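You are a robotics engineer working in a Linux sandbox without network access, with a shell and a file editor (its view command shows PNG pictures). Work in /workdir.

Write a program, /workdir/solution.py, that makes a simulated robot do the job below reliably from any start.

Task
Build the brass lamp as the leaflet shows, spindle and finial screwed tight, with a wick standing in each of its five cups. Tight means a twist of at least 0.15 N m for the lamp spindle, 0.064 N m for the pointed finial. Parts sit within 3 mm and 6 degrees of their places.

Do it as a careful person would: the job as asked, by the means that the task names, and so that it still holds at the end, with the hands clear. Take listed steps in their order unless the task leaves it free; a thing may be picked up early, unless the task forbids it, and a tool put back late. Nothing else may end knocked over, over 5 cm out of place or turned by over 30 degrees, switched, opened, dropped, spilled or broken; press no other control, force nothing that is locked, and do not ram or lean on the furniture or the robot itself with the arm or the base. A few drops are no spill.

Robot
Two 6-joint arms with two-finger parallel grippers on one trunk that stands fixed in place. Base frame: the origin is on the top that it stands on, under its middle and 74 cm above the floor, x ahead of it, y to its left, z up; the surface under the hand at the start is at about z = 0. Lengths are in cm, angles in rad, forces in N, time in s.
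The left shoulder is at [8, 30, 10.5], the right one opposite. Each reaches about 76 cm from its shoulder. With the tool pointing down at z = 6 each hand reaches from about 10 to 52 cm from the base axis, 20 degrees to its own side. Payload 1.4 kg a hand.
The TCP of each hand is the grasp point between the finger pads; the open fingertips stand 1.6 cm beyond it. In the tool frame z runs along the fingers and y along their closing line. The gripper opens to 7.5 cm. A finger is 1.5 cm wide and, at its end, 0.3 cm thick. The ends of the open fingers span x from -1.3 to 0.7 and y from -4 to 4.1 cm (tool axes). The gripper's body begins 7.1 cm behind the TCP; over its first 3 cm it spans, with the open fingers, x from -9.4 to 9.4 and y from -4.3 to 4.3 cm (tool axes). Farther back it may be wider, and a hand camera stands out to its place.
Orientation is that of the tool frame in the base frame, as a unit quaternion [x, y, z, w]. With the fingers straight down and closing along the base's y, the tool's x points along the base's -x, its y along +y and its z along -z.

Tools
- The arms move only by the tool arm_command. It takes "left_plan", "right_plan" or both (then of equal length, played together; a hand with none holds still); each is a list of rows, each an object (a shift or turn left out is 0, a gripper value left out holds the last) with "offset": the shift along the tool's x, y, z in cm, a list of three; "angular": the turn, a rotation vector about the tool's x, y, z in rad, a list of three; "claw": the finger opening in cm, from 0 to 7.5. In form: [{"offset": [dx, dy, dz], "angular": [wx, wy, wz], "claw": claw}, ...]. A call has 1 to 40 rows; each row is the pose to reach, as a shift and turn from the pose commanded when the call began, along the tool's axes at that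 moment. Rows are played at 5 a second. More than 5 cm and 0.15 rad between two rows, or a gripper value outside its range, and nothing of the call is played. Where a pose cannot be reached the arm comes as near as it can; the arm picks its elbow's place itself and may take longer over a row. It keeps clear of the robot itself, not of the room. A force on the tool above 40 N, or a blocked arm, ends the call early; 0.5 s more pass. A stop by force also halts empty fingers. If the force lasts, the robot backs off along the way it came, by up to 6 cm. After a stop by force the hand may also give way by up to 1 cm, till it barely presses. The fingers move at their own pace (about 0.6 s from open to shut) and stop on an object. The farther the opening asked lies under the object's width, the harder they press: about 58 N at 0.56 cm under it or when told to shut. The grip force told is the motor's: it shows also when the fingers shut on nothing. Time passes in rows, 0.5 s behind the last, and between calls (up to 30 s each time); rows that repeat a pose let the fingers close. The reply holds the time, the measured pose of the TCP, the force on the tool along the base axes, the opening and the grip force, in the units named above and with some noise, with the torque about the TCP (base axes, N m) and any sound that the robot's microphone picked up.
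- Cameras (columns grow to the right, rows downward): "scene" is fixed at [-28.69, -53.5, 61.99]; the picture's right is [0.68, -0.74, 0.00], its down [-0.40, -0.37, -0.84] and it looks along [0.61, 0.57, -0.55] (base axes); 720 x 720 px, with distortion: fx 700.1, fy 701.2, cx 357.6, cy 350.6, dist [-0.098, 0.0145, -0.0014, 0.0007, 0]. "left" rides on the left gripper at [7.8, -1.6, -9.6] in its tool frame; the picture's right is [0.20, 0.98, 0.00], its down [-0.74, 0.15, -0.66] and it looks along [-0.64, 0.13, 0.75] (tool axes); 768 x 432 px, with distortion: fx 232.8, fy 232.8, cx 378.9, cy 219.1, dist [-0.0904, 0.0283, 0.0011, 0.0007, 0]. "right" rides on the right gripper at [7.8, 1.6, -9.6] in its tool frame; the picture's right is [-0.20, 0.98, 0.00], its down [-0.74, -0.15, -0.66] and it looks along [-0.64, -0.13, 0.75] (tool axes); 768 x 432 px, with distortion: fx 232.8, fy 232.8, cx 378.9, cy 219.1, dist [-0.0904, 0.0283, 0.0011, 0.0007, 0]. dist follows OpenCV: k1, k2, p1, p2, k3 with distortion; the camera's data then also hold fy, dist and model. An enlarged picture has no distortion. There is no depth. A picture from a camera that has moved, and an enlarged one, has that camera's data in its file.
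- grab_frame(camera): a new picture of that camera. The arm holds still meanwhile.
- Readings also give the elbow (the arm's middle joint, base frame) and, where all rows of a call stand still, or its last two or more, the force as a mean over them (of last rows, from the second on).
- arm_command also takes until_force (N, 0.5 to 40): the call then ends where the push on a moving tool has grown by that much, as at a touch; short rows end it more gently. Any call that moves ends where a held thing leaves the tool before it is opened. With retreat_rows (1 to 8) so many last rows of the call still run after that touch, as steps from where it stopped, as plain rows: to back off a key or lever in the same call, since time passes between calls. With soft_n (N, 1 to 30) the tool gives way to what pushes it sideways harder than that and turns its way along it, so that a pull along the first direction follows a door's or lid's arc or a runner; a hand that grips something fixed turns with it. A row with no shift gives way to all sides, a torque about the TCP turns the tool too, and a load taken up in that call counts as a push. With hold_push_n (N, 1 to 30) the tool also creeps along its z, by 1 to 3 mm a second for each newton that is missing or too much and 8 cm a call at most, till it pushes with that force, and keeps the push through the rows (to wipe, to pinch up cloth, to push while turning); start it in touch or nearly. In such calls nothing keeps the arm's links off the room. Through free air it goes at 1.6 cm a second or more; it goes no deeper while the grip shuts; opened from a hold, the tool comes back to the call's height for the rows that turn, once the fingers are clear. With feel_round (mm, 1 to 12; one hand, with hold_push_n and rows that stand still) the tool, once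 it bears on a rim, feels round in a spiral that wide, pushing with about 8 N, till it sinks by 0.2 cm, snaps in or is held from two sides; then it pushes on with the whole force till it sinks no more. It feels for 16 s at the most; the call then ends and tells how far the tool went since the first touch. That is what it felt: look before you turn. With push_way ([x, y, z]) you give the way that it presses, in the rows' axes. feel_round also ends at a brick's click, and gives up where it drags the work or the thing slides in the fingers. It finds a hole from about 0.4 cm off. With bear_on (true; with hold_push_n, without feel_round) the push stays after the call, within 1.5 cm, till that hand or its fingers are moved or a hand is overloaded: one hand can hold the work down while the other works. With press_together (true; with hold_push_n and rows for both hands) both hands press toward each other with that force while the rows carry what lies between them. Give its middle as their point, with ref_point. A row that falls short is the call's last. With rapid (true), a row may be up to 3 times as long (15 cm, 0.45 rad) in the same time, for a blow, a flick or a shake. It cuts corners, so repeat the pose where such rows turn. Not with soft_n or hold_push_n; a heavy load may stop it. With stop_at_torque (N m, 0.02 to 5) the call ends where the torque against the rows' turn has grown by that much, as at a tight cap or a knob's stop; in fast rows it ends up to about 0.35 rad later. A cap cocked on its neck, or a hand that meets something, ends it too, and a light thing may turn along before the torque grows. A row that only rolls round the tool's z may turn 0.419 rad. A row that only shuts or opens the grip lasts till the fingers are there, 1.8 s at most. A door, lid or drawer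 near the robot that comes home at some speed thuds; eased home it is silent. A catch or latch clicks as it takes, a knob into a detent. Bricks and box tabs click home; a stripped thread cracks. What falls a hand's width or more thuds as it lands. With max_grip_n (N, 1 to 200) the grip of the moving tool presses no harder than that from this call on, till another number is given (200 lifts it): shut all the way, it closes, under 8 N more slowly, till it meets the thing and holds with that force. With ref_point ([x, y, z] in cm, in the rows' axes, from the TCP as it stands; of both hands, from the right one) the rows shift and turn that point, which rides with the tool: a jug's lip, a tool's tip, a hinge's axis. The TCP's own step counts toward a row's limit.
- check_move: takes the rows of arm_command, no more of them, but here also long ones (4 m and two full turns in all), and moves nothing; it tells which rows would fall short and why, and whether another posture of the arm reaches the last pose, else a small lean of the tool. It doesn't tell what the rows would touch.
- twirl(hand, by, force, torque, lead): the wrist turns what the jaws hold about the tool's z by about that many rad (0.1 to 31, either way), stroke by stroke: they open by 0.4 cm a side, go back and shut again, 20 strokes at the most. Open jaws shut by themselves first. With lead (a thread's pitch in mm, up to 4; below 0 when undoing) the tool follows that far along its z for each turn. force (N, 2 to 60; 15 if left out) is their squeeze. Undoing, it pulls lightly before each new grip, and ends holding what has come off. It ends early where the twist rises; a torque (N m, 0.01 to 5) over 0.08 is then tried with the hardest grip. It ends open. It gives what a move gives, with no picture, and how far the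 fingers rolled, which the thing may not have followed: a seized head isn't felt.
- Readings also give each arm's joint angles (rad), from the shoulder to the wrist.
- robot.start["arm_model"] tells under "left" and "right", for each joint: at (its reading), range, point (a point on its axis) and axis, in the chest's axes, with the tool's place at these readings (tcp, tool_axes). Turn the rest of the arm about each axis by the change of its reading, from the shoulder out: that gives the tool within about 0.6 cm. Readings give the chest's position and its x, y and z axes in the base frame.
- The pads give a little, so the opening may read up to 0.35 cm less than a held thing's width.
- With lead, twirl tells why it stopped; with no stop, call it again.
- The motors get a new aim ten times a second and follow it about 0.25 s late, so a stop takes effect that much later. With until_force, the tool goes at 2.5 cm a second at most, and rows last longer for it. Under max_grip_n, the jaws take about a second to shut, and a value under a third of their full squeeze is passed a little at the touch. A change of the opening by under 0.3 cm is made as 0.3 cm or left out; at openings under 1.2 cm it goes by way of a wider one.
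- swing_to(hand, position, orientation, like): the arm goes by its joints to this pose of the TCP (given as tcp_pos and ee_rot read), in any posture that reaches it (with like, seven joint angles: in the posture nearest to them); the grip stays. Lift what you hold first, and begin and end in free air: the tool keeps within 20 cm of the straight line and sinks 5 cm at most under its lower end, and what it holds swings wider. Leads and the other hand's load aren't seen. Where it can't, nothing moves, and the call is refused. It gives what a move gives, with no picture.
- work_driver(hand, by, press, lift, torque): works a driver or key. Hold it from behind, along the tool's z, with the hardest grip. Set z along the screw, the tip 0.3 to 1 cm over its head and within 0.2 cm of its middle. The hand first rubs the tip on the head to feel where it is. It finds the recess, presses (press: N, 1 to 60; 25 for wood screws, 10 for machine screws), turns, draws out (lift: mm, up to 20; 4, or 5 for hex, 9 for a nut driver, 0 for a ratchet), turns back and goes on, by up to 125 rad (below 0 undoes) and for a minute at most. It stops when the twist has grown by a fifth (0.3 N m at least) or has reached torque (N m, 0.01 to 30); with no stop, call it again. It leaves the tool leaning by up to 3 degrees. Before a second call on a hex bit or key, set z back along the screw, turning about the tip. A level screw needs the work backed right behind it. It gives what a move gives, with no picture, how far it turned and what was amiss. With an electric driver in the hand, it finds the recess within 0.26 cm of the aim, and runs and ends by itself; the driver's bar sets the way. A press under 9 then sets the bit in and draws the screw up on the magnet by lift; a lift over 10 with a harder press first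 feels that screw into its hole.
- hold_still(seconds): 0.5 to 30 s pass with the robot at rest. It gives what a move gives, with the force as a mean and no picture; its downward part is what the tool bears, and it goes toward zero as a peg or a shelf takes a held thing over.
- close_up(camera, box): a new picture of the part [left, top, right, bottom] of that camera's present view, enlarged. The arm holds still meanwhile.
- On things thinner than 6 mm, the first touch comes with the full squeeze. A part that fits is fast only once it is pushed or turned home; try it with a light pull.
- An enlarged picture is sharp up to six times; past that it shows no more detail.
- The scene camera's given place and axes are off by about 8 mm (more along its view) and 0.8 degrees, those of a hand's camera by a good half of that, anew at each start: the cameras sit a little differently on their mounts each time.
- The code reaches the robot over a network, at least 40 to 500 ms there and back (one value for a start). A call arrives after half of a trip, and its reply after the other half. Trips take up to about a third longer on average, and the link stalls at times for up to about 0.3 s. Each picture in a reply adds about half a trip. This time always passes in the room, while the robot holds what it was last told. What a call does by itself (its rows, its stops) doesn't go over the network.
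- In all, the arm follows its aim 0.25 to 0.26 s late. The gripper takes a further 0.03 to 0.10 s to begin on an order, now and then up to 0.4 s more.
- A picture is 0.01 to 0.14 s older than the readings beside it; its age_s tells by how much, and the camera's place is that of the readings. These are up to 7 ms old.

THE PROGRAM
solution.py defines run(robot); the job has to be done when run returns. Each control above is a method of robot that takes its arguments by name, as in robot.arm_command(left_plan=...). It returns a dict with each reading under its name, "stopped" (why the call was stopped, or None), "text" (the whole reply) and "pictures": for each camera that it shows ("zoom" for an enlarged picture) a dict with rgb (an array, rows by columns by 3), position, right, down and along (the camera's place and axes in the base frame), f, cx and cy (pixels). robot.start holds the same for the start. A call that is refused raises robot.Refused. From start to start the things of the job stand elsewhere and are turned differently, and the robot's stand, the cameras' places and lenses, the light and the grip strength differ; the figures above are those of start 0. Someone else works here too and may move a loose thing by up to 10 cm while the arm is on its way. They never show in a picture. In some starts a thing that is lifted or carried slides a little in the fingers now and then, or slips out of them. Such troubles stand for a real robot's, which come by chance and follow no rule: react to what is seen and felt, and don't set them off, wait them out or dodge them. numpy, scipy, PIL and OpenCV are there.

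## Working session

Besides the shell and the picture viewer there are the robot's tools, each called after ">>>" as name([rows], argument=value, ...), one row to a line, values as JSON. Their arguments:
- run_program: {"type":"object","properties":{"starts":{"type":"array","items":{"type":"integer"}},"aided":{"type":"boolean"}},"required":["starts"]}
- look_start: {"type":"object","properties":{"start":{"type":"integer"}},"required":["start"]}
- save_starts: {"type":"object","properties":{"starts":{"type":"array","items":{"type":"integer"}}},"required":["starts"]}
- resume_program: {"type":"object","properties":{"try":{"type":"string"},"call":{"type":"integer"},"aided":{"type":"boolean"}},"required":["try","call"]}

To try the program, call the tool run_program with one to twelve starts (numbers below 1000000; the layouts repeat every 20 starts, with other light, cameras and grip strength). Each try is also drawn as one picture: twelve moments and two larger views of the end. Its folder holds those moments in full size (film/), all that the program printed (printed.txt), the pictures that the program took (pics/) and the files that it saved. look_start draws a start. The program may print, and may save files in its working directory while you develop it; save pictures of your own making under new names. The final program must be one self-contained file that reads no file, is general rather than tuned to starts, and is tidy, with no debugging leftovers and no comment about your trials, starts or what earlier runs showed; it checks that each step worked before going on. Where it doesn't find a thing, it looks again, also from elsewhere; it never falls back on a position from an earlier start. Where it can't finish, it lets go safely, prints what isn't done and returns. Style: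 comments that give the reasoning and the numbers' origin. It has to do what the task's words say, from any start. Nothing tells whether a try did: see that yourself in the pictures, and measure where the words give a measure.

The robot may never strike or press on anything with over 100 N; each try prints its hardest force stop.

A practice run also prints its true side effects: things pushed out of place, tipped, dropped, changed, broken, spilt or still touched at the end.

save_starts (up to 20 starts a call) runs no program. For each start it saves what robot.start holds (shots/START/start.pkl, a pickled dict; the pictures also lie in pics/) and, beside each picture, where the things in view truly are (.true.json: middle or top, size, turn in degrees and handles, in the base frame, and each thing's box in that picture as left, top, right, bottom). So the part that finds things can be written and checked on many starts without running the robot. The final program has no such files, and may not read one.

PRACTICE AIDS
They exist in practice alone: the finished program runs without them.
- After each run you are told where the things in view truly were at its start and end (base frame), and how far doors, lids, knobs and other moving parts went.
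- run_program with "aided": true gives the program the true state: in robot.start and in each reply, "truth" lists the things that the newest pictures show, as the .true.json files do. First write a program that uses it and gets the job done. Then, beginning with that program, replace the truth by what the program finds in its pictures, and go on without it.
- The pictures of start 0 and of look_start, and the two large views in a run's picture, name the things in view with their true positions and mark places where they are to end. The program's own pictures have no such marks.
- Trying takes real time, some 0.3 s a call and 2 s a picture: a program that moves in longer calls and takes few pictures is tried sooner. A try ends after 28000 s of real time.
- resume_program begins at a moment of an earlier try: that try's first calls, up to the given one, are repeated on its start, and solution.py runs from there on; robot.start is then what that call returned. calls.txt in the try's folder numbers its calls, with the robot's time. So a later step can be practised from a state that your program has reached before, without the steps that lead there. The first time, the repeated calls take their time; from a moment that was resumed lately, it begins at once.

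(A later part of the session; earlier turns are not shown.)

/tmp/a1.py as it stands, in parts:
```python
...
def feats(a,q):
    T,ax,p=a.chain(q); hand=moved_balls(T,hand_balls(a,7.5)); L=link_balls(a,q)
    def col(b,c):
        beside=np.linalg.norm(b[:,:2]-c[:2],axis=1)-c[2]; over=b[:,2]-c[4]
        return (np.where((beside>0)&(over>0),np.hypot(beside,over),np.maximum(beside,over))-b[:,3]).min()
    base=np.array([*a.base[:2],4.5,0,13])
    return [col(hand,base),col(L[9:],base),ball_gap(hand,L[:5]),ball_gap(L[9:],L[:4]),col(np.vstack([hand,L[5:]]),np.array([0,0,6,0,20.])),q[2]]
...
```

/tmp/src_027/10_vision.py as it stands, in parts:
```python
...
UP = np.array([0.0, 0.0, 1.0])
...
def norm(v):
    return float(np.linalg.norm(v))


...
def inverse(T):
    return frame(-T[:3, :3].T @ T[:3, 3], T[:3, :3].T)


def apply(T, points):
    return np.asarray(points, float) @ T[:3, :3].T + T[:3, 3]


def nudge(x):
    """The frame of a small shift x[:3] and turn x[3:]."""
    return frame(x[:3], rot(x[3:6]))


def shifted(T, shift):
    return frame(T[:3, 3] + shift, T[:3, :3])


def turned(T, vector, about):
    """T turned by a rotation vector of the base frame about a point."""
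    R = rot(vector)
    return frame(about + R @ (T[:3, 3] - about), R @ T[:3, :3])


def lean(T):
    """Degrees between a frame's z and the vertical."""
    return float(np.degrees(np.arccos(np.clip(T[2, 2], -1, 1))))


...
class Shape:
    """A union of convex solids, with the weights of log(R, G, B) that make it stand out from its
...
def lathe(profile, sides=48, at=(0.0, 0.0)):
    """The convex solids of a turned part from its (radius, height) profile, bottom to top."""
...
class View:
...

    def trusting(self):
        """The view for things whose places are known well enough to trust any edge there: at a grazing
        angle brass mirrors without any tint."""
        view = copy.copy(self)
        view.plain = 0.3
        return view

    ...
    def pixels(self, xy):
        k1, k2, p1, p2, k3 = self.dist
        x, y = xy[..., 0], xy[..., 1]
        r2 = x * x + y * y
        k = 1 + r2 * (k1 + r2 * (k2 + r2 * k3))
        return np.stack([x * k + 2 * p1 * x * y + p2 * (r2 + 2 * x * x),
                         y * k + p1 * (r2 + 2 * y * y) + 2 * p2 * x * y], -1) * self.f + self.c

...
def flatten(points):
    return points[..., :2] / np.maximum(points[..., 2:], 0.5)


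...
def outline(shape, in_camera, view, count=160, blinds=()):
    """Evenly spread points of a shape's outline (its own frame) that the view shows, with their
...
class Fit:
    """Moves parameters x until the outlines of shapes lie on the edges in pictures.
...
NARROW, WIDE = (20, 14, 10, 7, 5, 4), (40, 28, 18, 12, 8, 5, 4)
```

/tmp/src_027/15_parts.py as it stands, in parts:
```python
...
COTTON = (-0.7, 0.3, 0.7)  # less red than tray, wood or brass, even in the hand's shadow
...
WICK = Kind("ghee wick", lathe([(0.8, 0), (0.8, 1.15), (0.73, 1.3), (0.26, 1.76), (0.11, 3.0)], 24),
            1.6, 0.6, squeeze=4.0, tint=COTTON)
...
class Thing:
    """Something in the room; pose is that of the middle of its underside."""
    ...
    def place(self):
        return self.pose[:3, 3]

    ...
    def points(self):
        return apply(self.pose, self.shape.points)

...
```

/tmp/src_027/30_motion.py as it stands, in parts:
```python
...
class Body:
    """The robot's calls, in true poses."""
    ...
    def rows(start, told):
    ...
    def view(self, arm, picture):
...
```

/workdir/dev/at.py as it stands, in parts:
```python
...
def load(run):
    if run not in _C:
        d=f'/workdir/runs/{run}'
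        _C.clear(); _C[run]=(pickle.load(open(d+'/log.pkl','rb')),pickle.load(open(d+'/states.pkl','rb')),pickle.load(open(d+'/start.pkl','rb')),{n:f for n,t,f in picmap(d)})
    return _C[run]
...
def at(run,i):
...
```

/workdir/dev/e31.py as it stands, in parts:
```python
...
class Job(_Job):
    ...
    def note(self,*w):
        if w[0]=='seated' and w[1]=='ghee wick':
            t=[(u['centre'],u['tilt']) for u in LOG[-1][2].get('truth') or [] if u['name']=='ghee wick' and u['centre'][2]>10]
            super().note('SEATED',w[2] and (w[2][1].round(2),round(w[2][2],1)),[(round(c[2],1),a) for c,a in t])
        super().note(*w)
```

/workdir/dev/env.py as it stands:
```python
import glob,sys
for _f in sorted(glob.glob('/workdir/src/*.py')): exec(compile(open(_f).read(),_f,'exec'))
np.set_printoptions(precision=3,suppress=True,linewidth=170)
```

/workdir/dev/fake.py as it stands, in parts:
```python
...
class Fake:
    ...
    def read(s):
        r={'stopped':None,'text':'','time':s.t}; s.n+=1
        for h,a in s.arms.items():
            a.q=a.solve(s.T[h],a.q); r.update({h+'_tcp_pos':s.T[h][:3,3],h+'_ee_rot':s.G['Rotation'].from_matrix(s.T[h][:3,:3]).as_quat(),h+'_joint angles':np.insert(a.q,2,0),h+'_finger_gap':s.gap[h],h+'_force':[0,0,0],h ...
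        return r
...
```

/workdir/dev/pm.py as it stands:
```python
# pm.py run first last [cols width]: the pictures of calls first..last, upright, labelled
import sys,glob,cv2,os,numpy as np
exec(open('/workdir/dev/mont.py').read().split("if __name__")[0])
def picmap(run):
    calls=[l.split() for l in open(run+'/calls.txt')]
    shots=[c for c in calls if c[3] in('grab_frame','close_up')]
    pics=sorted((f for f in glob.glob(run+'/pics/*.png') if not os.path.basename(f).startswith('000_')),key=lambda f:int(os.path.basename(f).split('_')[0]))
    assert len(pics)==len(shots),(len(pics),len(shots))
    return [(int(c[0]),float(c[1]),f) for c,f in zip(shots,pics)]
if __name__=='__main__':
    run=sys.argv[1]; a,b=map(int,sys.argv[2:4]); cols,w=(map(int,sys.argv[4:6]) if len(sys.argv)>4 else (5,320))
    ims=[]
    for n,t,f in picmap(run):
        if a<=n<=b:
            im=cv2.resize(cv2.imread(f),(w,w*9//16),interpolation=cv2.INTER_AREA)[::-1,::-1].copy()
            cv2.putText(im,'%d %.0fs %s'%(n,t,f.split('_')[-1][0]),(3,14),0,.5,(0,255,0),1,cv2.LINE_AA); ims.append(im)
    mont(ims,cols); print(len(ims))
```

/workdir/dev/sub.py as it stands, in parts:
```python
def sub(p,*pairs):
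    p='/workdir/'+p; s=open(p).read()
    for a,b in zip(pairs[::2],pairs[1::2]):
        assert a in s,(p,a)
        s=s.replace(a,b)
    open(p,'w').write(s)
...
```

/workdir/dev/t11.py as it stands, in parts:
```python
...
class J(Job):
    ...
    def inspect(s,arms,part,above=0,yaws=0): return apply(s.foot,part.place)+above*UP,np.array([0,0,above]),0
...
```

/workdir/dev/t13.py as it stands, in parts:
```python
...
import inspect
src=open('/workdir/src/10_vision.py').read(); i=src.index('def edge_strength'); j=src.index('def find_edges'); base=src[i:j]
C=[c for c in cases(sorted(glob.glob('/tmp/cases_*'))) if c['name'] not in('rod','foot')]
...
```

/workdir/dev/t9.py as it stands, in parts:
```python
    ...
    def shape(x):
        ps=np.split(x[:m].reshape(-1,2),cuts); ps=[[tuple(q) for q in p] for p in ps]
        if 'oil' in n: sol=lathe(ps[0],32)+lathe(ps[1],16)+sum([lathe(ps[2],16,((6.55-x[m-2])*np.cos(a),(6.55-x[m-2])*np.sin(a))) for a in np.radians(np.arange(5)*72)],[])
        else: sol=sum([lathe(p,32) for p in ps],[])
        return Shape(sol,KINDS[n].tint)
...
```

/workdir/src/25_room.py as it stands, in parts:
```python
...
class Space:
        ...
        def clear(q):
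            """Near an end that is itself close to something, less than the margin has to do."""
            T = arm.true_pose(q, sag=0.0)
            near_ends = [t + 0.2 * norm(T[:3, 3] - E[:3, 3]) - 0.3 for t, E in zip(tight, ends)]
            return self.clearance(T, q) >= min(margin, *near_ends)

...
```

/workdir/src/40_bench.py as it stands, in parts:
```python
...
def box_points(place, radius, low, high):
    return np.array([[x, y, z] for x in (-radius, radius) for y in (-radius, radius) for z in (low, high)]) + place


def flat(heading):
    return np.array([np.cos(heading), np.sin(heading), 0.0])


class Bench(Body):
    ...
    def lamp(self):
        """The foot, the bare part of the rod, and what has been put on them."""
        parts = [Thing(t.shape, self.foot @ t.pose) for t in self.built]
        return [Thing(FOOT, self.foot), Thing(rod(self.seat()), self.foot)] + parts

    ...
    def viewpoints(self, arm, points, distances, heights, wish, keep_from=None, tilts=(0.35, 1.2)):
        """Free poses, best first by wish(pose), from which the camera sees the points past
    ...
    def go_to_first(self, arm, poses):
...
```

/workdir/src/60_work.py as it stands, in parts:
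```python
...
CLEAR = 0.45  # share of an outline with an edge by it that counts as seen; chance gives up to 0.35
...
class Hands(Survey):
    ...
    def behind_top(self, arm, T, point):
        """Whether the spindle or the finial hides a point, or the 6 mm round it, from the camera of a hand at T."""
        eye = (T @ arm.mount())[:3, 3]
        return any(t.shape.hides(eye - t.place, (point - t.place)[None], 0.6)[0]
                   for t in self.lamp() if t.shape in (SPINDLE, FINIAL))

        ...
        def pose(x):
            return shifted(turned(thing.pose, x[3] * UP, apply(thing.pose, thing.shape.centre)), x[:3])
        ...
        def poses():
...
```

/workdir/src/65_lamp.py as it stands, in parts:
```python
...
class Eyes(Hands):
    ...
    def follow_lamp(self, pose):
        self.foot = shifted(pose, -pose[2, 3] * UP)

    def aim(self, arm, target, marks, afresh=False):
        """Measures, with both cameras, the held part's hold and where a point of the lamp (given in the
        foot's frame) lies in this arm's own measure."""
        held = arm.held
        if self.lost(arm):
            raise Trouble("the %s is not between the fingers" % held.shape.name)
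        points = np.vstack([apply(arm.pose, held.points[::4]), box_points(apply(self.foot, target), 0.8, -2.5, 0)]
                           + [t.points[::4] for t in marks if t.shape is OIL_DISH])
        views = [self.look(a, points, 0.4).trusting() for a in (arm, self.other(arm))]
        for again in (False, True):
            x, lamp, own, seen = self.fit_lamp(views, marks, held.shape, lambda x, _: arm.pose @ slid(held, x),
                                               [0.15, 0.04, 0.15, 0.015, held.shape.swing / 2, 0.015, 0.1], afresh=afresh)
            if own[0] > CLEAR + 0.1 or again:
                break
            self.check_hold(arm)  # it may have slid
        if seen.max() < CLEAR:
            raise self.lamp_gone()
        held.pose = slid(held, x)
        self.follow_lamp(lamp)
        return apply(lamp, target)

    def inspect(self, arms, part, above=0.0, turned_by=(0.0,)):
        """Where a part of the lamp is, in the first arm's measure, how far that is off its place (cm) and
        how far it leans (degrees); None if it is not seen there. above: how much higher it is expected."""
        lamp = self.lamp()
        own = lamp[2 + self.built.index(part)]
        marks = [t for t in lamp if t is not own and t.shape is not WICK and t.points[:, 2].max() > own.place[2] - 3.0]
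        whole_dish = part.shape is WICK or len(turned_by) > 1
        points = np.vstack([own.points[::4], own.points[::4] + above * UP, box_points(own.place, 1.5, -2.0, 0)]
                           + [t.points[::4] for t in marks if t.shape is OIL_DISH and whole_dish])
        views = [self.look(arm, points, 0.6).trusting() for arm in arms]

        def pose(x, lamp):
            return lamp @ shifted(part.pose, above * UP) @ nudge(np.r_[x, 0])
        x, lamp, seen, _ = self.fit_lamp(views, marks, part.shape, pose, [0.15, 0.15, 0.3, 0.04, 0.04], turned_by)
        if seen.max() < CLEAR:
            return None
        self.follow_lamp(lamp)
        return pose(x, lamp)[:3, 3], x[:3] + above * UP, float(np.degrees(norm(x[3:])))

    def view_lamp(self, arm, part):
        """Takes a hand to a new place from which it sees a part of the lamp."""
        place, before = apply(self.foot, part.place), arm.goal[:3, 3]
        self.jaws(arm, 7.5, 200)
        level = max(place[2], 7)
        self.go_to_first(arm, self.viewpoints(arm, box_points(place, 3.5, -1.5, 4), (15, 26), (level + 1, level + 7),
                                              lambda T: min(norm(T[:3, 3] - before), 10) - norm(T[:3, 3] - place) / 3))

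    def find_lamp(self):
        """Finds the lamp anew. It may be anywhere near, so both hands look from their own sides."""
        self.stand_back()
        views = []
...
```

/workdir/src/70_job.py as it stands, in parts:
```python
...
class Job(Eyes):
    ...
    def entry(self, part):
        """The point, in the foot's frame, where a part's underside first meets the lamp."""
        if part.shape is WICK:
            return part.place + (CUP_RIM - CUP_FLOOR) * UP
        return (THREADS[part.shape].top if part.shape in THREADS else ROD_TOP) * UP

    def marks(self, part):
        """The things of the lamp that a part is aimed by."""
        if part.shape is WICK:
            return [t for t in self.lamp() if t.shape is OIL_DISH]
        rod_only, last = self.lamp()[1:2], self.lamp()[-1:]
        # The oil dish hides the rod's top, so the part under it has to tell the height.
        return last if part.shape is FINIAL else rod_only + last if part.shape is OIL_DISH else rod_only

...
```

```bash
cd /workdir && cat > dev/t36.py <<'EOF'
exec(open('/workdir/dev/at.py').read())
cases=pickle.load(open('/tmp/wcases.pkl','rb')); half=int(sys.argv[1])
runs=sorted({c[0] for c in cases})[half::2]
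NECK=Shape(lathe([(0.26,1.76),(0.11,3.0)],24),COTTON)
TOP=Shape(lathe([(0.73,1.3),(0.26,1.76),(0.11,3.0)],24),COTTON)
out=[]
for c in cases:
    if c[0] not in runs: continue
    run,first,n,idx,_,tilt=c; j=at(run,first); part=j.built[idx]
    arms=[getattr(j,j.robot.log[first+k][1]['camera']) for k in range(n)]
    got={}; fl=j.fit_lamp
    def spy(views,marks,shape,pose,*a,**k):
        r=fl(views,marks,shape,pose,*a,**k); got.update(views=views,r=r,pose=pose(r[0],r[1])); return r
    j.fit_lamp=spy; res=j.inspect(arms,part); x,lamp,seen,marks=got['r']; feats=[]
    for k,v in enumerate(got['views']):
        P=inverse(shifted(v.pose,k*arms[0].skew)); bl=[(t.shape,P@lamp@inverse(j.foot)@t.pose) for t in j.lamp() if t.shape is not WICK or norm(t.place-got['pose'][:3,3])>2.5]
        C=P@got['pose']; row=[seen[k]]
        for sh in(NECK,):
            f=Fit([(v,sh)],lambda y:[P@shifted(got['pose'],y)],np.zeros(3),[.05]*3,(5,4,3),blinds=lambda y,k:bl+[(WICK_BODY,C)] if 0 else bl,count=60)
            row+=[f.support[0],f.points[0],norm(f.x)]
        feats.append(row)
        uv=v.pixels(flatten(apply(C,WICK.points))); m=uv.mean(0); r=max(np.ptp(uv,axis=0).max()*.8,30)
        im=v.smooth[:,:,::-1].astype(np.uint8).copy()
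        for u in v.pixels(flatten(apply(C,outline(WICK,C,v,50,bl)[0]))): cv2.circle(im,tuple(u.astype(int).tolist()),1,(0,255,0),-1)
        crop=cv2.resize(cv2.getRectSubPix(im,(int(2*r),int(2*r)),tuple(map(float,m))),(150,150))[::-1,::-1]
        cv2.imwrite(f'/tmp/wk/{run}_{first}_{k}.png',crop)
    out.append((c,res,x,feats))
pickle.dump(out,open(f'/tmp/wout{half}.pkl','wb'))
EOF
mkdir -p /tmp/wk; export OMP_NUM_THREADS=1; time (python3 dev/t36.py 0 & python3 dev/t36.py 1; wait)
python3 - <<'EOF'
import pickle,numpy as np
np.set_printoptions(precision=2,suppress=True,linewidth=170)
out=sum((pickle.load(open(f'/tmp/wout{h}.pkl','rb')) for h in(0,1)),[])
print('BAD')
for c,res,x,f in out:
    if c[5]: print(c,x,np.array(f).ravel())
good=[(c,res,x,np.array(f)) for c,res,x,f in out if not c[5]]
print('lowest best-neck'); 
for c,res,x,f in sorted(good,key=lambda g:(g[3][:,1]*np.minimum(g[3][:,2]/30,1)).max())[:22]: print(c[:4],res is not None,x,f.ravel())
allv=np.vstack([g[3] for g in good]); v=allv[allv[:,2]>30]
print(len(v),np.percentile(v[:,1],[0,1,2,5,10,25,50]),np.percentile(v[:,0],[0,1,2,5,10,25,50]))
print(np.percentile([g[2][2] for g in good if g[1]],[0,1,5,50,95,99,100]))
EOF
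```

```text
BAD
('028_start89', 858, 2, 9, True, 52) [-0.28 -0.08  0.33 -0.03  0.01] [ 0.48  0.36 50.    0.01  0.38  0.35 50.    0.03]
('028_start89', 864, 1, 9, False, 52) [ 0.07  0.23  0.19 -0.05  0.01] [ 0.33  0.41 52.    0.  ]
('028_start89', 869, 1, 9, True, 52) [-0.15 -0.2   0.38  0.02 -0.01] [ 0.58  0.57 53.    0.01]
('028_start89', 1207, 2, 13, True, 83) [ 0.12 -0.06  0.05 -0.01  0.02] [ 0.51  0.11 52.    0.    0.25  0.26 49.    0.07]
('028_start90', 847, 2, 9, True, 85) [-0.07  0.02  0.22 -0.01  0.02] [ 0.56  0.21 52.    0.01  0.14  0.   51.    0.  ]
('028_start90', 1177, 2, 13, True, 84) [-0.14 -0.04  0.1  -0.01 -0.05] [ 0.76  0.46 50.    0.01  0.14  0.12 52.    0.08]
('028_start90', 1179, 2, 9, False, 85) [-0.13 -0.06  0.13  0.01 -0.01] [ 0.36  0.14 52.    0.01  0.    0.    0.    0.  ]
('028_start90', 1185, 1, 9, False, 85) [-0.   -0.    0.18 -0.   -0.  ] [ 0.17  0.23 30.    0.04]
('028_start90', 1190, 1, 9, False, 85) [0. 0. 0. 0. 0.] [0. 0. 0. 0.]
lowest best-neck
('020_start32', 911, 2, 11) True [ 0.   -0.04  0.02  0.01 -0.  ] [1. 0. 0. 0. 0. 0. 0. 0.]
('020_start30', 921, 2, 11) True [-0.05 -0.03  0.06  0.   -0.  ] [0.07 0.   0.   0.   0.84 0.   0.   0.  ]
('021_start58', 908, 2, 11) True [-0.11 -0.03  0.08  0.   -0.  ] [0.87 0.   0.   0.   0.73 0.   0.   0.  ]
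('022_start38', 897, 2, 11) True [ 0.    0.01  0.03  0.   -0.  ] [0.8 0.  0.  0.  0.  0.  0.  0. ]
('021_start56', 884, 2, 11) True [ 0.01  0.03  0.04 -0.    0.  ] [0.86 0.85 5.   0.   0.   0.   0.   0.  ]
('021_start56', 758, 1, 10) False [ 0.   -0.04  0.1   0.01 -0.  ] [ 0.36  0.17 54.    0.01]
('020_start46', 931, 2, 12) True [ 0.03 -0.07  0.14 -0.01 -0.  ] [0.   0.   0.   0.   0.95 0.85 7.   0.  ]
('021_start48', 974, 2, 11) True [-0.16  0.04  0.13  0.   -0.  ] [ 0.84  0.6  10.    0.    0.    0.    0.    0.  ]
('023_start71', 897, 2, 11) True [-0.05  0.    0.1   0.   -0.01] [0.8  0.   0.   0.   0.99 1.   7.   0.  ]
('021_start48', 971, 1, 9) True [ 0.   -0.01  0.11 -0.02 -0.03] [ 0.48  0.3  35.    0.02]
('021_start56', 801, 2, 11) True [-0.08  0.    0.09 -0.   -0.02] [ 0.48  0.31 52.    0.01  0.92  0.    0.    0.  ]
('021_start48', 894, 2, 11) True [-0.02 -0.    0.07 -0.02 -0.01] [ 0.51  0.33 52.    0.01  0.    0.    0.    0.  ]
('020_start33', 778, 2, 11) True [-0.03  0.01  0.06  0.01 -0.01] [ 0.56  0.34 52.    0.01  0.    0.    0.    0.  ]
('021_start57', 914, 2, 10) True [-0.08  0.    0.11  0.02 -0.03] [ 0.56  0.35 52.    0.02  0.69  0.    0.    0.  ]
('021_start48', 965, 2, 9) True [-0.09 -0.04  0.33  0.01 -0.02] [ 0.49  0.    0.    0.    0.55  0.35 49.    0.  ]
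('023_start63', 884, 2, 10) True [-0.21  0.04  0.17  0.01 -0.04] [ 0.58  0.33 52.    0.01  0.43  0.42 25.    0.01]
('022_start40', 943, 2, 10) True [ 0.01 -0.01  0.06  0.02 -0.02] [ 0.56  0.35 52.    0.01  0.    0.    0.    0.  ]
('022_start41', 891, 2, 10) True [-0.19 -0.    0.14 -0.   -0.01] [ 0.55  0.36 52.    0.    0.7   0.    0.    0.  ]
('021_start56', 763, 1, 10) True [ 0.12  0.05  0.13 -0.01 -0.01] [ 0.99  0.93 12.    0.01]
('023_start73', 883, 2, 11) True [ 0.02 -0.03  0.14 -0.01  0.01] [ 0.49  0.39 49.    0.    0.    0.    0.    0.  ]
('022_start30', 927, 2, 10) True [ 0.02 -0.01  0.14 -0.   -0.01] [ 0.    0.    0.    0.    0.68  0.4  52.    0.02]
('022_start41', 884, 2, 9) True [-0.05  0.14  0.47  0.02 -0.04] [ 0.31  0.44 12.    0.    0.48  0.4  49.    0.02]
456 [0.08 0.15 0.23 0.36 0.45 0.6  0.76] [0.2  0.33 0.43 0.51 0.56 0.72 0.87]
[-0.12 -0.1   0.04  0.1   0.16  0.22  0.47]
real	1m26.580s
user	2m47.478s
sys	0m0.597s
```

```bash
cd /workdir && python3 - <<'EOF'
import pickle,numpy as np,cv2
out=sum((pickle.load(open(f'/tmp/wout{h}.pkl','rb')) for h in(0,1)),[])
ims=[]
def add(c,k,f):
    im=cv2.imread(f'/tmp/wk/{c[0]}_{c[1]}_{k}.png'); cv2.putText(im,'%s %.2f %.2f'%(c[5],f[0],f[1]),(2,12),0,.4,(0,0,255),1); ims.append(im)
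for c,res,x,f in out:
    if c[5]:
        for k in range(len(f)): add(c,k,f[k])
v=[(f[k][1],c,k,f[k]) for c,res,x,f in out if not c[5] for k in range(len(f)) if f[k][2]>30]
for _,c,k,f in sorted(v,key=lambda t:t[0])[:50-len(ims)]: add(c,k,f)
cv2.imwrite('/tmp/m.png',np.vstack([np.hstack(ims[i:i+10]) for i in range(0,50,10)]))
EOF
```

```text
(no output)
```

View /tmp/m.png

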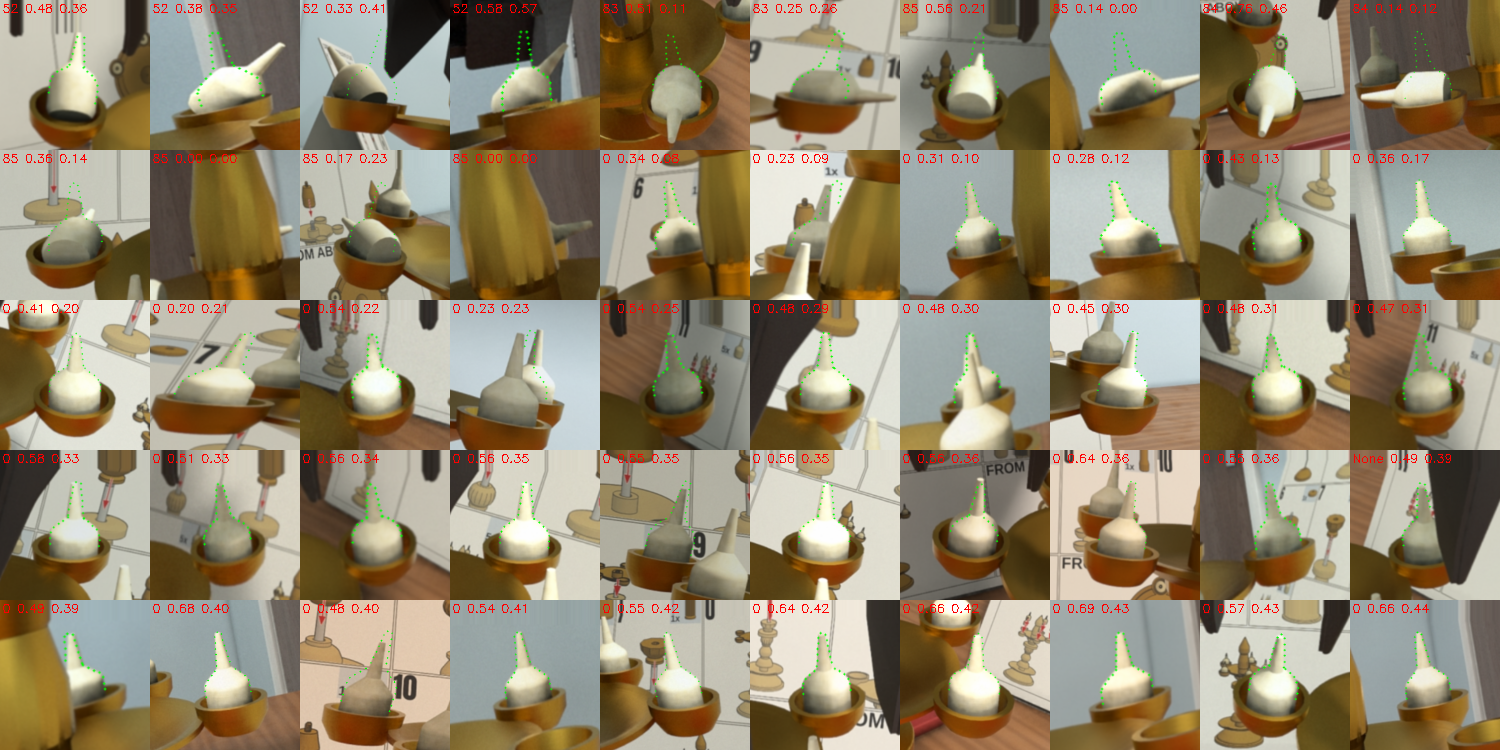

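```bash
cd /workdir && cat > dev/t36.py <<'EOF'
exec(open('/workdir/dev/at.py').read())
import time
cases=pickle.load(open('/tmp/wcases.pkl','rb')); half=int(sys.argv[1])
runs=sorted({c[0] for c in cases})[half::2]
path=f'/tmp/wviews{half}.pkl'; out=[]
for c in cases:
    if c[0] not in runs: continue
    run,first,n,idx,_,tilt=c; j=at(run,first); part=j.built[idx]
    arms=[getattr(j,j.robot.log[first+k][1]['camera']) for k in range(n)]
    got={}; fl=j.fit_lamp
    def spy(views,marks,shape,pose,*a,**k):
        r=fl(views,marks,shape,pose,*a,**k); got.update(views=views,r=r,pose=pose(r[0],r[1])); return r
    j.fit_lamp=spy; foot=j.foot; lamp0=j.lamp(); res=j.inspect(arms,part); x,lamp,seen,marks=got['r']
    cams=[inverse(shifted(v.pose,k*arms[0].skew)) for k,v in enumerate(got['views'])]
    things=[(t.shape,lamp@inverse(foot)@t.pose) for t in lamp0]
    home=lamp@part.pose; rows=[]
    def score(T,plain):
        vs=[copy.copy(v) for v in got['views']]
        for v in vs: v.plain=plain
        f=Fit([(v,WICK) for v in vs],lambda x:[C@T@nudge(x) for C in cams],np.zeros(6),[.2]*3+[.1]*3,(14,10,7,5,4),blinds=lambda x,k:[(s,cams[k]@P) for s,P in things],count=60)
        return np.r_[(f.support*f.points).sum(),f.points.sum(),lean(T@nudge(f.x))]
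    t0=time.time()
    for plain in(0.6,):
        rows.append([score(got['pose'],plain)]+[score(shifted(turned(home,a*flat(h+np.pi/2),apply(home,.6*UP)),.3*UP+.2*flat(h)),plain) for a in np.radians([52,84]) for h in np.arange(12)*np.pi/6])
    out.append((c,res,x,np.array(rows),time.time()-t0))
pickle.dump(out,open(f'/tmp/wout{half}.pkl','wb'))
EOF
export OMP_NUM_THREADS=1; time (python3 dev/t36.py 0 & python3 dev/t36.py 1; wait)
cat > /tmp/ev.py <<'EOF'
import pickle,numpy as np
np.set_printoptions(precision=2,suppress=True,linewidth=170)
out=sum((pickle.load(open(f'/tmp/wout{h}.pkl','rb')) for h in(0,1)),[])
print('time',np.mean([o[4] for o in out]))
for ch in(0.2,0.3,0.4):
    def m(r):
        s=r[0][:,0]-ch*r[0][:,1]; s[1:][r[0][1:,2]<25]=-99; return s[0]-s[1:].max()
    print(ch,'bad',np.array([m(o[3]) for o in out if o[0][5]]))
    g=sorted((m(o[3]),o[0][:3]) for o in out if not o[0][5] and o[1]); print('   good',np.array([a for a,b in g[:25]]))
print(g[:8])
def sh(r):
    s=r[0][:,0]/np.maximum(r[0][:,1],40); s[1:][r[0][1:,2]<25]=0; return s[0]-s[1:].max()
print('share bad',np.array([sh(o[3]) for o in out if o[0][5]])); print(np.sort([sh(o[3]) for o in out if not o[0][5] and o[1]])[:25])
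EOF
python3 /tmp/ev.py
```

```text
time 0.5995281414697634
0.2 bad [ -8.44  -8.42 -16.97 -22.6  -26.65 -16.99  -6.57 -12.04 -10.94]
   good [-7.24 -7.08 -5.48 -5.47 -5.41 -5.4  -5.24 -5.09 -4.39 -4.26 -3.44 -3.39 -3.32 -2.8  -2.34 -2.18 -2.15 -1.85 -1.51 -1.   -0.8  -0.43 -0.22  0.21  0.37]
0.3 bad [ -8.04  -8.82 -16.97 -22.   -26.65 -17.69  -6.17 -11.84  -9.24]
   good [-5.84 -5.84 -5.09 -4.98 -4.19 -3.94 -3.6  -3.28 -3.16 -3.07 -2.75 -2.69 -2.44 -2.35 -2.2  -1.82 -1.28 -1.04 -0.71 -0.2  -0.03  0.    0.01  0.15  0.39]
0.4 bad [ -7.64  -9.22 -16.97 -21.4  -26.65 -18.39  -5.77 -11.64  -7.54]
   good [-6.44 -5.09 -4.44 -3.99 -3.5  -3.35 -2.94 -2.88 -2.85 -2.54 -1.99 -1.8  -1.6  -1.2  -0.67 -0.38 -0.32 -0.31 -0.19  0.    0.09  0.14  0.2   0.25  0.37]
[(np.float64(-6.443612867593764), ('020_start29', 835, 2)), (np.float64(-5.094387724995613), ('022_start41', 884, 2)), (np.float64(-4.436498937755822), ('022_start38', 745, 2)), (np.float64(-3.986023184657096), ('021_start57', 914, 2)), (np.float64(-3.500247538089752), ('021_start48', 965, 2)), (np.float64(-3.3499039947986606), ('021_start48', 971, 1)), (np.float64(-2.939804792404175), ('020_start30', 921, 2)), (np.float64(-2.8816550321877017), ('023_start71', 743, 2))]
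share bad [-0.1  -0.19 -0.42 -0.32 -0.42 -0.37 -0.18 -0.31 -0.36]
[-0.25 -0.25 -0.23 -0.21 -0.17 -0.16 -0.14 -0.12 -0.12 -0.11 -0.11 -0.1  -0.09 -0.08 -0.08 -0.07 -0.07 -0.06 -0.05 -0.05 -0.04 -0.03 -0.02 -0.02  0.  ]
real	2m49.997s
user	5m34.345s
sys	0m1.439s
```

```bash
cd /workdir && cat > /tmp/s.py <<'EOF'
exec(open('dev/sub.py').read())
sub('src/65_lamp.py','''        if seen.max() < CLEAR:
            return None
        self.follow_lamp(lamp)
''','''        if seen.max() < CLEAR or (part.shape is WICK and self.tipped(views, lamp, part, pose(x, lamp))):
            return None
        self.follow_lamp(lamp)
''',
'''    def inspect(self, arms,''','''    def tipped(self, views, lamp, part, standing):
        """Whether a wick may have tipped over in its cup. It would show the same round body, and its pale
        neck hardly stands out from the leaflet, so the standing pose has to beat all tipped ones."""
        cameras, home = [inverse(shifted(view.pose, k * views[0].arm.skew)) for k, view in enumerate(views)], lamp @ part.pose
        blinds = [[(t.shape, C @ lamp @ inverse(self.foot) @ t.pose) for t in self.lamp()] for C in cameras]
        sights = [(view.trusting(0.6), WICK) for view in views]

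        def evidence(T):
            """The outline points that have an edge by them, beyond what chance gives; and the lean."""
            fit = Fit(sights, lambda x: [C @ T @ nudge(x) for C in cameras], np.zeros(6), [0.2] * 3 + [0.1] * 3,
                      NARROW[1:], blinds=lambda _, k: blinds[k], count=60)
            return (fit.support - 0.4) @ fit.points, lean(T @ nudge(fit.x))
        # It rests with its side on the rim at a lean of about 50 degrees, or lies across the cup.
        rivals = [evidence(shifted(turned(home, angle * flat(way + np.pi / 2), apply(home, 0.6 * UP)), 0.3 * UP + 0.2 * flat(way)))
                  for angle in np.radians([52, 84]) for way in np.arange(12) * np.pi / 6]
        self.note("tipped", evidence(standing)[0], max(rivals))
        return max(points for points, degrees in rivals if degrees > 25) > evidence(standing)[0] + 1.5

    def inspect(self, arms,''',
'''        level = max(place[2], 7)
        self.go_to_first(arm, self.viewpoints(arm, box_points(place, 3.5, -1.5, 4), (15, 26), (level + 1, level + 7),
                                              lambda T: min(norm(T[:3, 3] - before), 10) - norm(T[:3, 3] - place) / 3))
''','''        level = max(place[2], 7)

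        def wish(T):
            hidden = part.shape is WICK and self.behind_top(arm, T, place + 2.0 * UP)
            return min(norm(T[:3, 3] - before), 10) - norm(T[:3, 3] - place) / 3 - 10 * hidden
        self.go_to_first(arm, self.viewpoints(arm, box_points(place, 3.5, -1.5, 4), (15, 26), (level + 1, level + 7), wish))
''')
sub('src/10_vision.py','def trusting(self):','def trusting(self, plain=0.3):','view.plain = 0.3','view.plain = plain')
EOF
python3 /tmp/s.py; cat > dev/t37.py <<'EOF'
# fallen wicks in other pictures of run 028: how often are they taken for standing?
exec(open('/workdir/dev/at.py').read())
msg=[]; Body.note=lambda s,*w:msg.append(w) if w[0]=='tipped' else None
for run,a,b,idx in(('028_start90',847,1192,9),('028_start90',1177,1312,None),('028_start89',858,870,9),('028_start89',1207,1218,13)):
    log=load(run)[0]; res=[]
    for i in range(a,min(b,len(log))):
        if log[i][0]!='close_up': continue
        for n in(1,2):
            if n==2 and not(i+1<len(log) and log[i+1][0]=='close_up' and log[i+1][1]['camera']!=log[i][1]['camera']): continue
            j=at(run,i)
            if idx is None:
                if i==1177: keep=j.built[13].pose
                c=[t for t in j.built if t.shape is WICK and np.allclose(t.pose,keep)]
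                part=c[0]
            else: part=j.built[idx]
            arms=[getattr(j,log[i+k][1]['camera']) for k in range(n)]
            if any(a.held and norm(a.pose[:3,3]-j.foot[:3,3]-17*UP)>12 for a in arms): continue
            msg.clear(); f=j.inspect(arms,part)
            ok=bool(f and f[1][2]<.3 and norm(f[1][:2])<.4 and f[2]<6)
            res.append((bool(msg),ok))
            if msg: print(' ',i,n,'%.1f'%(msg[0][1]-msg[0][2][0]),'ACCEPT' if ok else '',end=';')
    print('\n',run,len(res),np.sum(res,0))
EOF
OMP_NUM_THREADS=1 python3 dev/t37.py; sed -n 345,363p runs/028_start89/notes.txt | cut -c1-190
```

```text
  847 1 -5.0 ;  847 2 -26.7 ;  920 1 -6.5 ;  931 1 -11.6 ;  931 2 -26.2 ;  962 2 -19.9 ;  963 1 -11.2 ;  967 2 -11.4 ;  968 1 -9.2 ;  1099 1 -2.1 ;  1099 2 -14.6 ;
 028_start90 86 [11  0]
  1177 1 -6.6 ;  1177 2 -18.4 ;  1178 2 -21.0 ;  1179 1 -9.6 ;  1179 2 -19.7 ;  1297 1 -14.5 ;  1306 1 -14.5 ;
 028_start90 44 [7 0]
  858 1 4.7 ;  858 2 -7.6 ;  869 1 -17.0 ;
 028_start89 5 [3 0]
  1207 1 -9.4 ;  1207 2 -21.4 ;  1208 2 -24.4 ;  1209 1 -11.0 ;  1209 2 -24.1 ;  1210 2 -24.1 ;  1211 1 -7.4 ;  1211 2 -24.4 ;  1212 2 -22.5 ;  1213 1 -11.2 ;  1213 2 -17.3 ;  1214 2 -22.9 ;  1215 1 -12.2 ;  1215 2 -23.2 ;
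 028_start89 19 [14  0]
827 1673s there right 72 0.87 [-0.14 -0.09  0.07]
827 1673s grasp ghee wick [-78.73  34.  ]
828 1673s near ghee wick 52 0.96
828 1673s near ghee wick 51 0.93
829 1673s place ghee wick [-0.05  0.01  0.01 -0.01] [0.79] [134]
831 1678s place ghee wick [ 0.02  0.04  0.06 -0.01] [0.61] [136]
837 1690s hold ghee wick [ 0.01  0.05  0.   -0.01 -0.11  0.01 -0.05] [0.99] [86] 1.51
838 1690s there right 72 0.78 [-0.15 -0.03  0.16]
841 1697s hold ghee wick [ 0.01 -0.   -0.02  0.    0.01  0.   -0.03] [0.98] [87] 1.51
844 1699s lamp ghee wick [ 0.08 -0.   -0.09  0.    0.04 -0.    0.01 -0.07 -0.11 -0.01  0.01  0.06 -0.02 -0.06] [0.92 0.95 0.77 0.66] [ 88 122  55 108]
849 1708s lamp ghee wick [-0.17  0.02  0.26 -0.    0.    0.    0.01 -0.02 -0.01 -0.   -0.    0.03 -0.11 -0.02] [1.   0.97 0.52 0.69] [ 87 118  63 110]
849 1708s off [ 0.24 -0.3   0.38] 0.27
853 1713s lamp ghee wick [ 0.03 -0.   -0.04  0.   -0.02 -0.    0.    0.06  0.06  0.03  0.    0.09 -0.03  0.02] [0.99 0.97 0.59 0.71] [ 87 120  62 108]
853 1713s off [ 0.   -0.1   0.33] 0.56
856 1717s lamp ghee wick [ 0.02 -0.02 -0.16 -0.01  0.02  0.    0.01  0.   -0.02 -0.07  0.    0.08 -0.01 -0.1 ] [1.   0.96 0.68 0.77] [ 62 118  20 103]
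856 1717s wick [-0.09 -0.03 -0.3 ] 0.53
860 1723s lamp ghee wick [-0.28 -0.08  0.33 -0.03  0.01  0.03  0.04 -0.03 -0.    0.11  0.09 -0.09] [0.48 0.   0.95 0.   0.95 1.   1.   0.36 0.   0.89 0.7  0.86 1.   0.77] [ 86   0  19   0 12
860 1723s SEATED (array([-0.28, -0.08,  0.33]), 1.6) [(17.8, 52)]
860 1723s seated ghee wick (array([33.11, 10.05, 16.55]), array([-0.28, -0.08,  0.33]), 1.5601583616925532)
```

```bash
cd /workdir && ls runs/028_start89/fit_08[3-6]*.jpg; python3 - <<'EOF'
import cv2,numpy as np,glob
fs=sorted(glob.glob('/workdir/runs/028_start89/fit_08[3-5]*.jpg'))[-5:]
ims=[cv2.imread(f) for f in fs]; print(fs)
ims=[i if i.shape[1]==1536 else np.hstack([i,i*0]) for i in ims]
cv2.imwrite('/tmp/m.png',np.vstack(ims[-4:]))
EOF
```

```text
runs/028_start89/fit_0837.jpg
runs/028_start89/fit_0841.jpg
runs/028_start89/fit_0844.jpg
runs/028_start89/fit_0849.jpg
runs/028_start89/fit_0853.jpg
runs/028_start89/fit_0856.jpg
runs/028_start89/fit_0860.jpg
runs/028_start89/fit_0865.jpg
['/workdir/runs/028_start89/fit_0841.jpg', '/workdir/runs/028_start89/fit_0844.jpg', '/workdir/runs/028_start89/fit_0849.jpg', '/workdir/runs/028_start89/fit_0853.jpg', '/workdir/runs/028_start89/fit_0856.jpg']
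```

View /tmp/m.png

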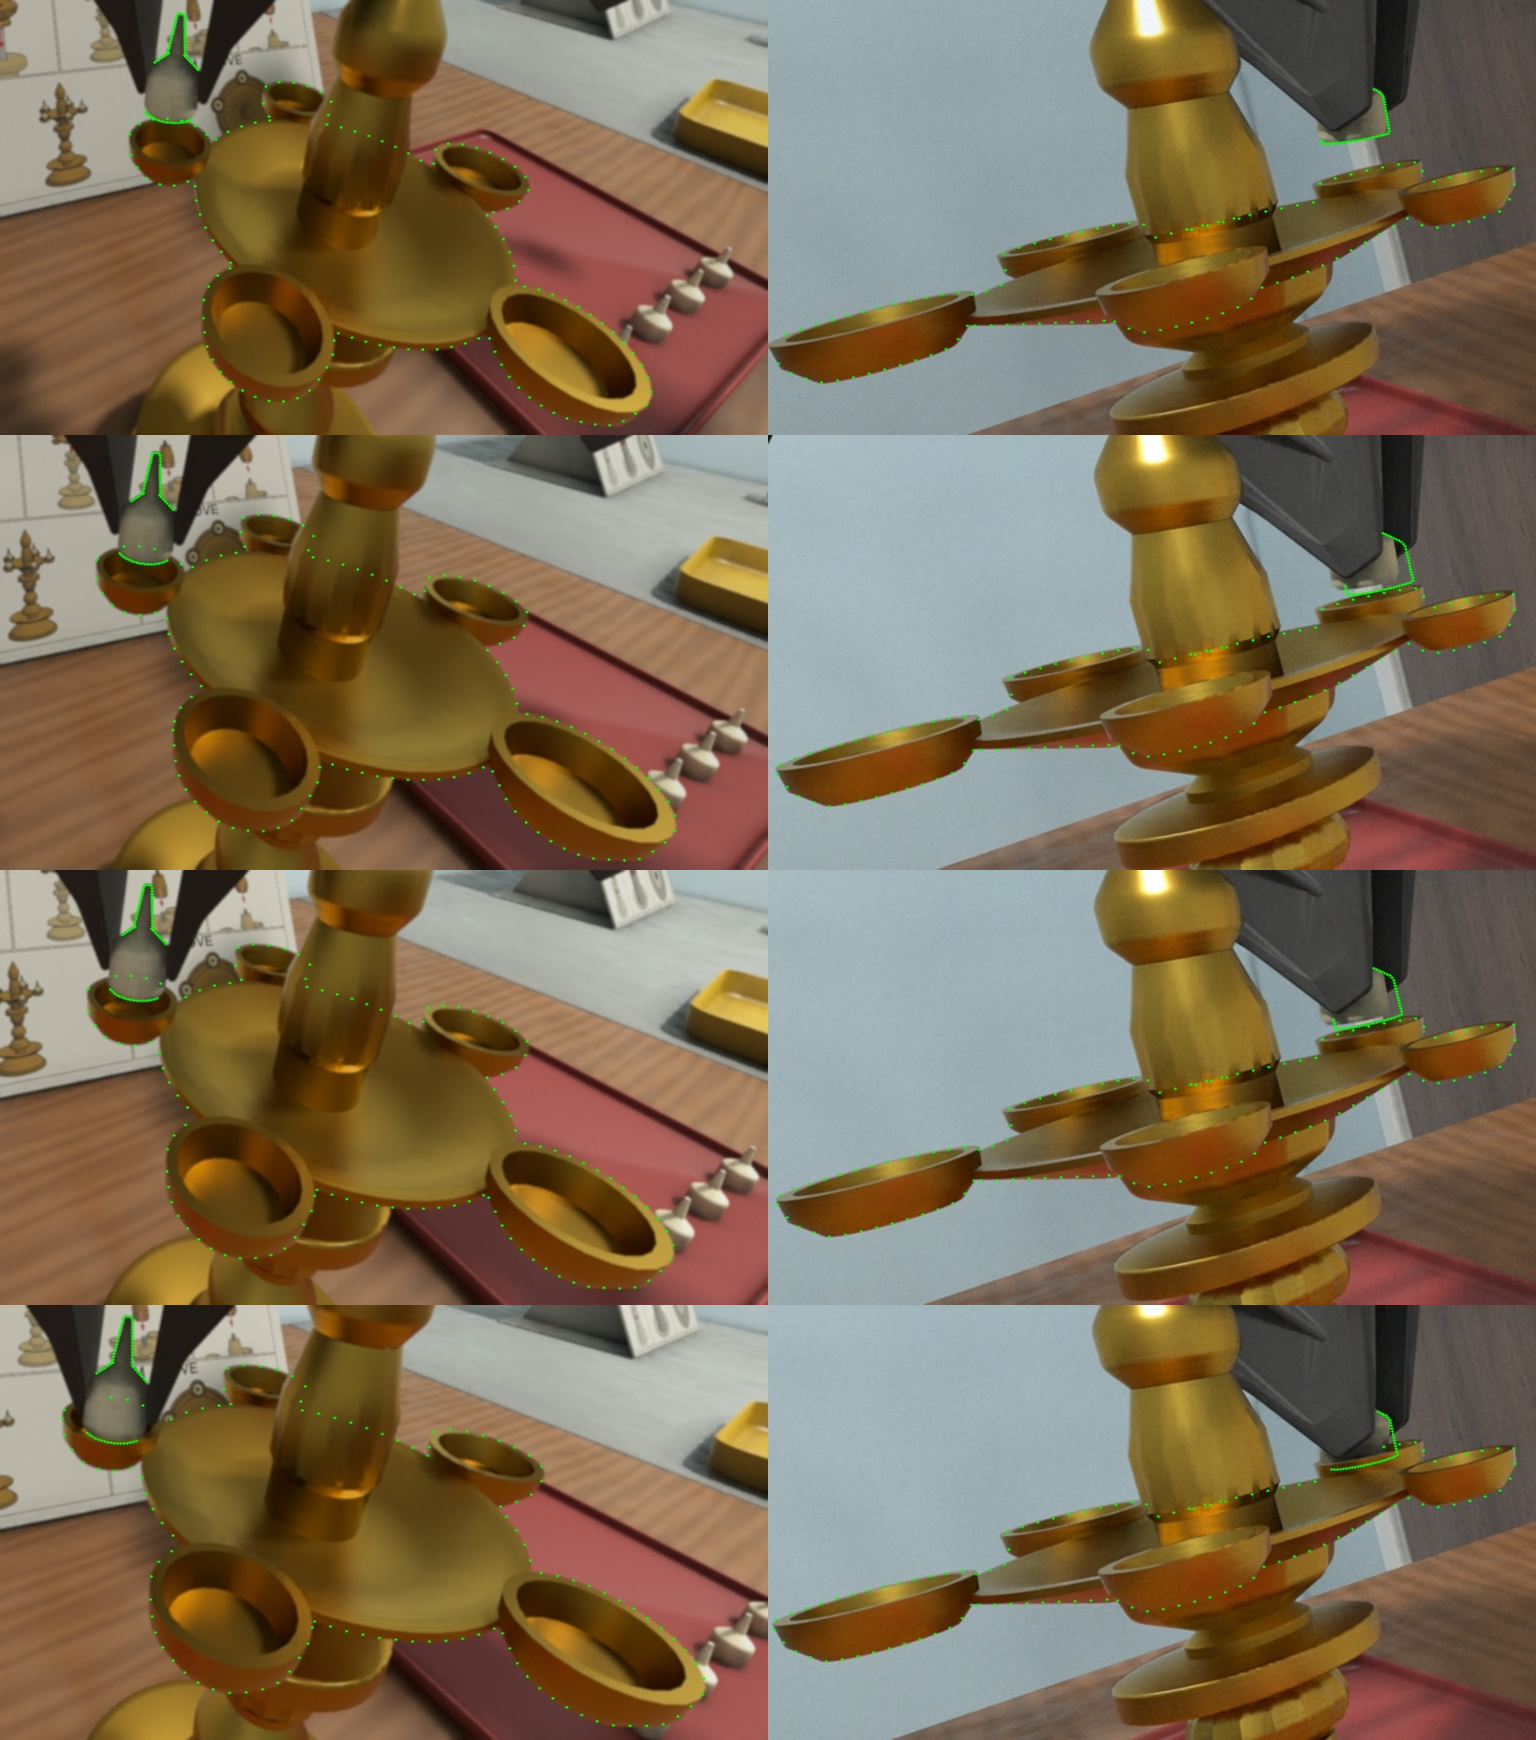

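```bash
cd /workdir && cat > /tmp/a3.py <<'EOF'
exec(open('/workdir/dev/at.py').read())
Body.note=lambda s,*w:print(*w)
_bf=best_fit
def best_fit(fits,enough=.85):
    fits=list(fits)
    for f in fits: print('   cand %.2f'%f.share,f.x,f.support)
    return _bf(fits,enough)
run='028_start89'; log=load(run)[0]
j=at(run,842); arm=j.worker; print(arm.side,[l[0] for l in log[842:857]])
part=[Thing(WICK,t[1]) for t in load(run)[1][858]['built']][-1]
j.aim(arm,j.entry(part),j.marks(part),afresh=True); sk=arm.skew
j=at(run,847); arm=j.worker; arm.skew=sk
ims=[]
def drawn(s,sights,poses):
    v=sights[2][0]; im=v.smooth[:,:,::-1].astype(np.uint8).copy()
    for u in v.pixels(flatten(apply(poses[2],outline(WICK,poses[2],v,120)[0]))): cv2.circle(im,tuple(u.astype(int).tolist()),0,(0,255,0),-1)
    ims.append(im[::-1,::-1][50:200,530:700])
Body.drawn=drawn
j.aim(arm,j.entry(part),j.marks(part))
for N in((8,5,4),(14,10,7,5,4),(1,)):
    NARROW=WIDE=N; print(N)
    j=at(run,847); arm=j.worker; arm.skew=sk; j.aim(arm,j.entry(part),j.marks(part))
cv2.imwrite('/tmp/m.png',cv2.resize(np.hstack(ims[:4]),None,fx=2.3,fy=2.3))
EOF
OMP_NUM_THREADS=1 python3 /tmp/a3.py 2>&1 | cut -c1-200 | head -40
```

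```text
left ['close_up', 'close_up', 'arm_command', 'arm_command', 'arm_command', 'close_up', 'close_up', 'arm_command', 'arm_command', 'close_up', 'close_up', 'arm_command', 'close_up', 'close_up', 'arm_com
   cand 0.82 [ 0.078 -0.001 -0.089  0.002  0.043 -0.002  0.006 -0.069 -0.111 -0.011  0.006  0.064 -0.02  -0.056] [0.918 0.951 0.771 0.657]
   cand 0.82 [ 0.078 -0.001 -0.088  0.002  0.043 -0.002  0.006 -0.069 -0.111 -0.012  0.006  0.065 -0.021 -0.057] [0.918 0.951 0.77  0.657]
lamp ghee wick [ 0.078 -0.001 -0.089  0.002  0.043 -0.002  0.006 -0.069 -0.111 -0.011  0.006  0.064 -0.02  -0.056] [0.918 0.951 0.771 0.657] [ 88 122  55 108]
   cand 0.79 [-0.172  0.02   0.264 -0.     0.001  0.     0.011 -0.022 -0.013 -0.004 -0.001  0.026 -0.114 -0.015] [1.    0.966 0.515 0.691]
   cand 0.79 [-0.163  0.019  0.25  -0.     0.008  0.     0.012 -0.022 -0.012 -0.002 -0.001  0.026 -0.137 -0.009] [1.    0.966 0.506 0.7  ]
lamp ghee wick [-0.172  0.02   0.264 -0.     0.001  0.     0.011 -0.022 -0.013 -0.004 -0.001  0.026 -0.114 -0.015] [1.    0.966 0.515 0.691] [ 87 118  63 110]
(8, 5, 4)
   cand 0.80 [-0.15   0.018  0.232 -0.001  0.018  0.001  0.008 -0.022 -0.013 -0.002 -0.001  0.027 -0.163 -0.004] [0.993 0.966 0.54  0.691]
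   cand 0.80 [-0.15   0.018  0.232 -0.001  0.018  0.001  0.008 -0.022 -0.013 -0.002 -0.001  0.027 -0.163 -0.004] [0.993 0.966 0.54  0.691]
lamp ghee wick [-0.15   0.018  0.232 -0.001  0.018  0.001  0.008 -0.022 -0.013 -0.002 -0.001  0.027 -0.163 -0.004] [0.993 0.966 0.54  0.691] [ 89 118  56 110]
(14, 10, 7, 5, 4)
   cand 0.80 [-0.172  0.02   0.263 -0.     0.001  0.     0.011 -0.022 -0.014 -0.004 -0.001  0.026 -0.126 -0.013] [1.    0.966 0.515 0.7  ]
   cand 0.80 [-0.172  0.02   0.263 -0.     0.001  0.     0.011 -0.022 -0.014 -0.004 -0.001  0.026 -0.126 -0.013] [1.    0.966 0.515 0.7  ]
lamp ghee wick [-0.172  0.02   0.263 -0.     0.001  0.     0.011 -0.022 -0.014 -0.004 -0.001  0.026 -0.126 -0.013] [1.    0.966 0.515 0.7  ] [ 88 118  63 110]
(1,)
   cand 0.89 [-0.011 -0.005  0.008  0.     0.027 -0.     0.005 -0.015 -0.026 -0.017 -0.     0.048 -0.029 -0.072] [0.995 0.999 0.674 0.892]
   cand 0.89 [-0.011 -0.005  0.008  0.     0.027 -0.     0.005 -0.015 -0.026 -0.017 -0.     0.048 -0.029 -0.072] [0.995 0.999 0.674 0.892]
lamp ghee wick [-0.011 -0.005  0.008  0.     0.027 -0.     0.005 -0.015 -0.026 -0.017 -0.     0.048 -0.029 -0.072] [0.995 0.999 0.674 0.892] [ 88 118  55 110]
```

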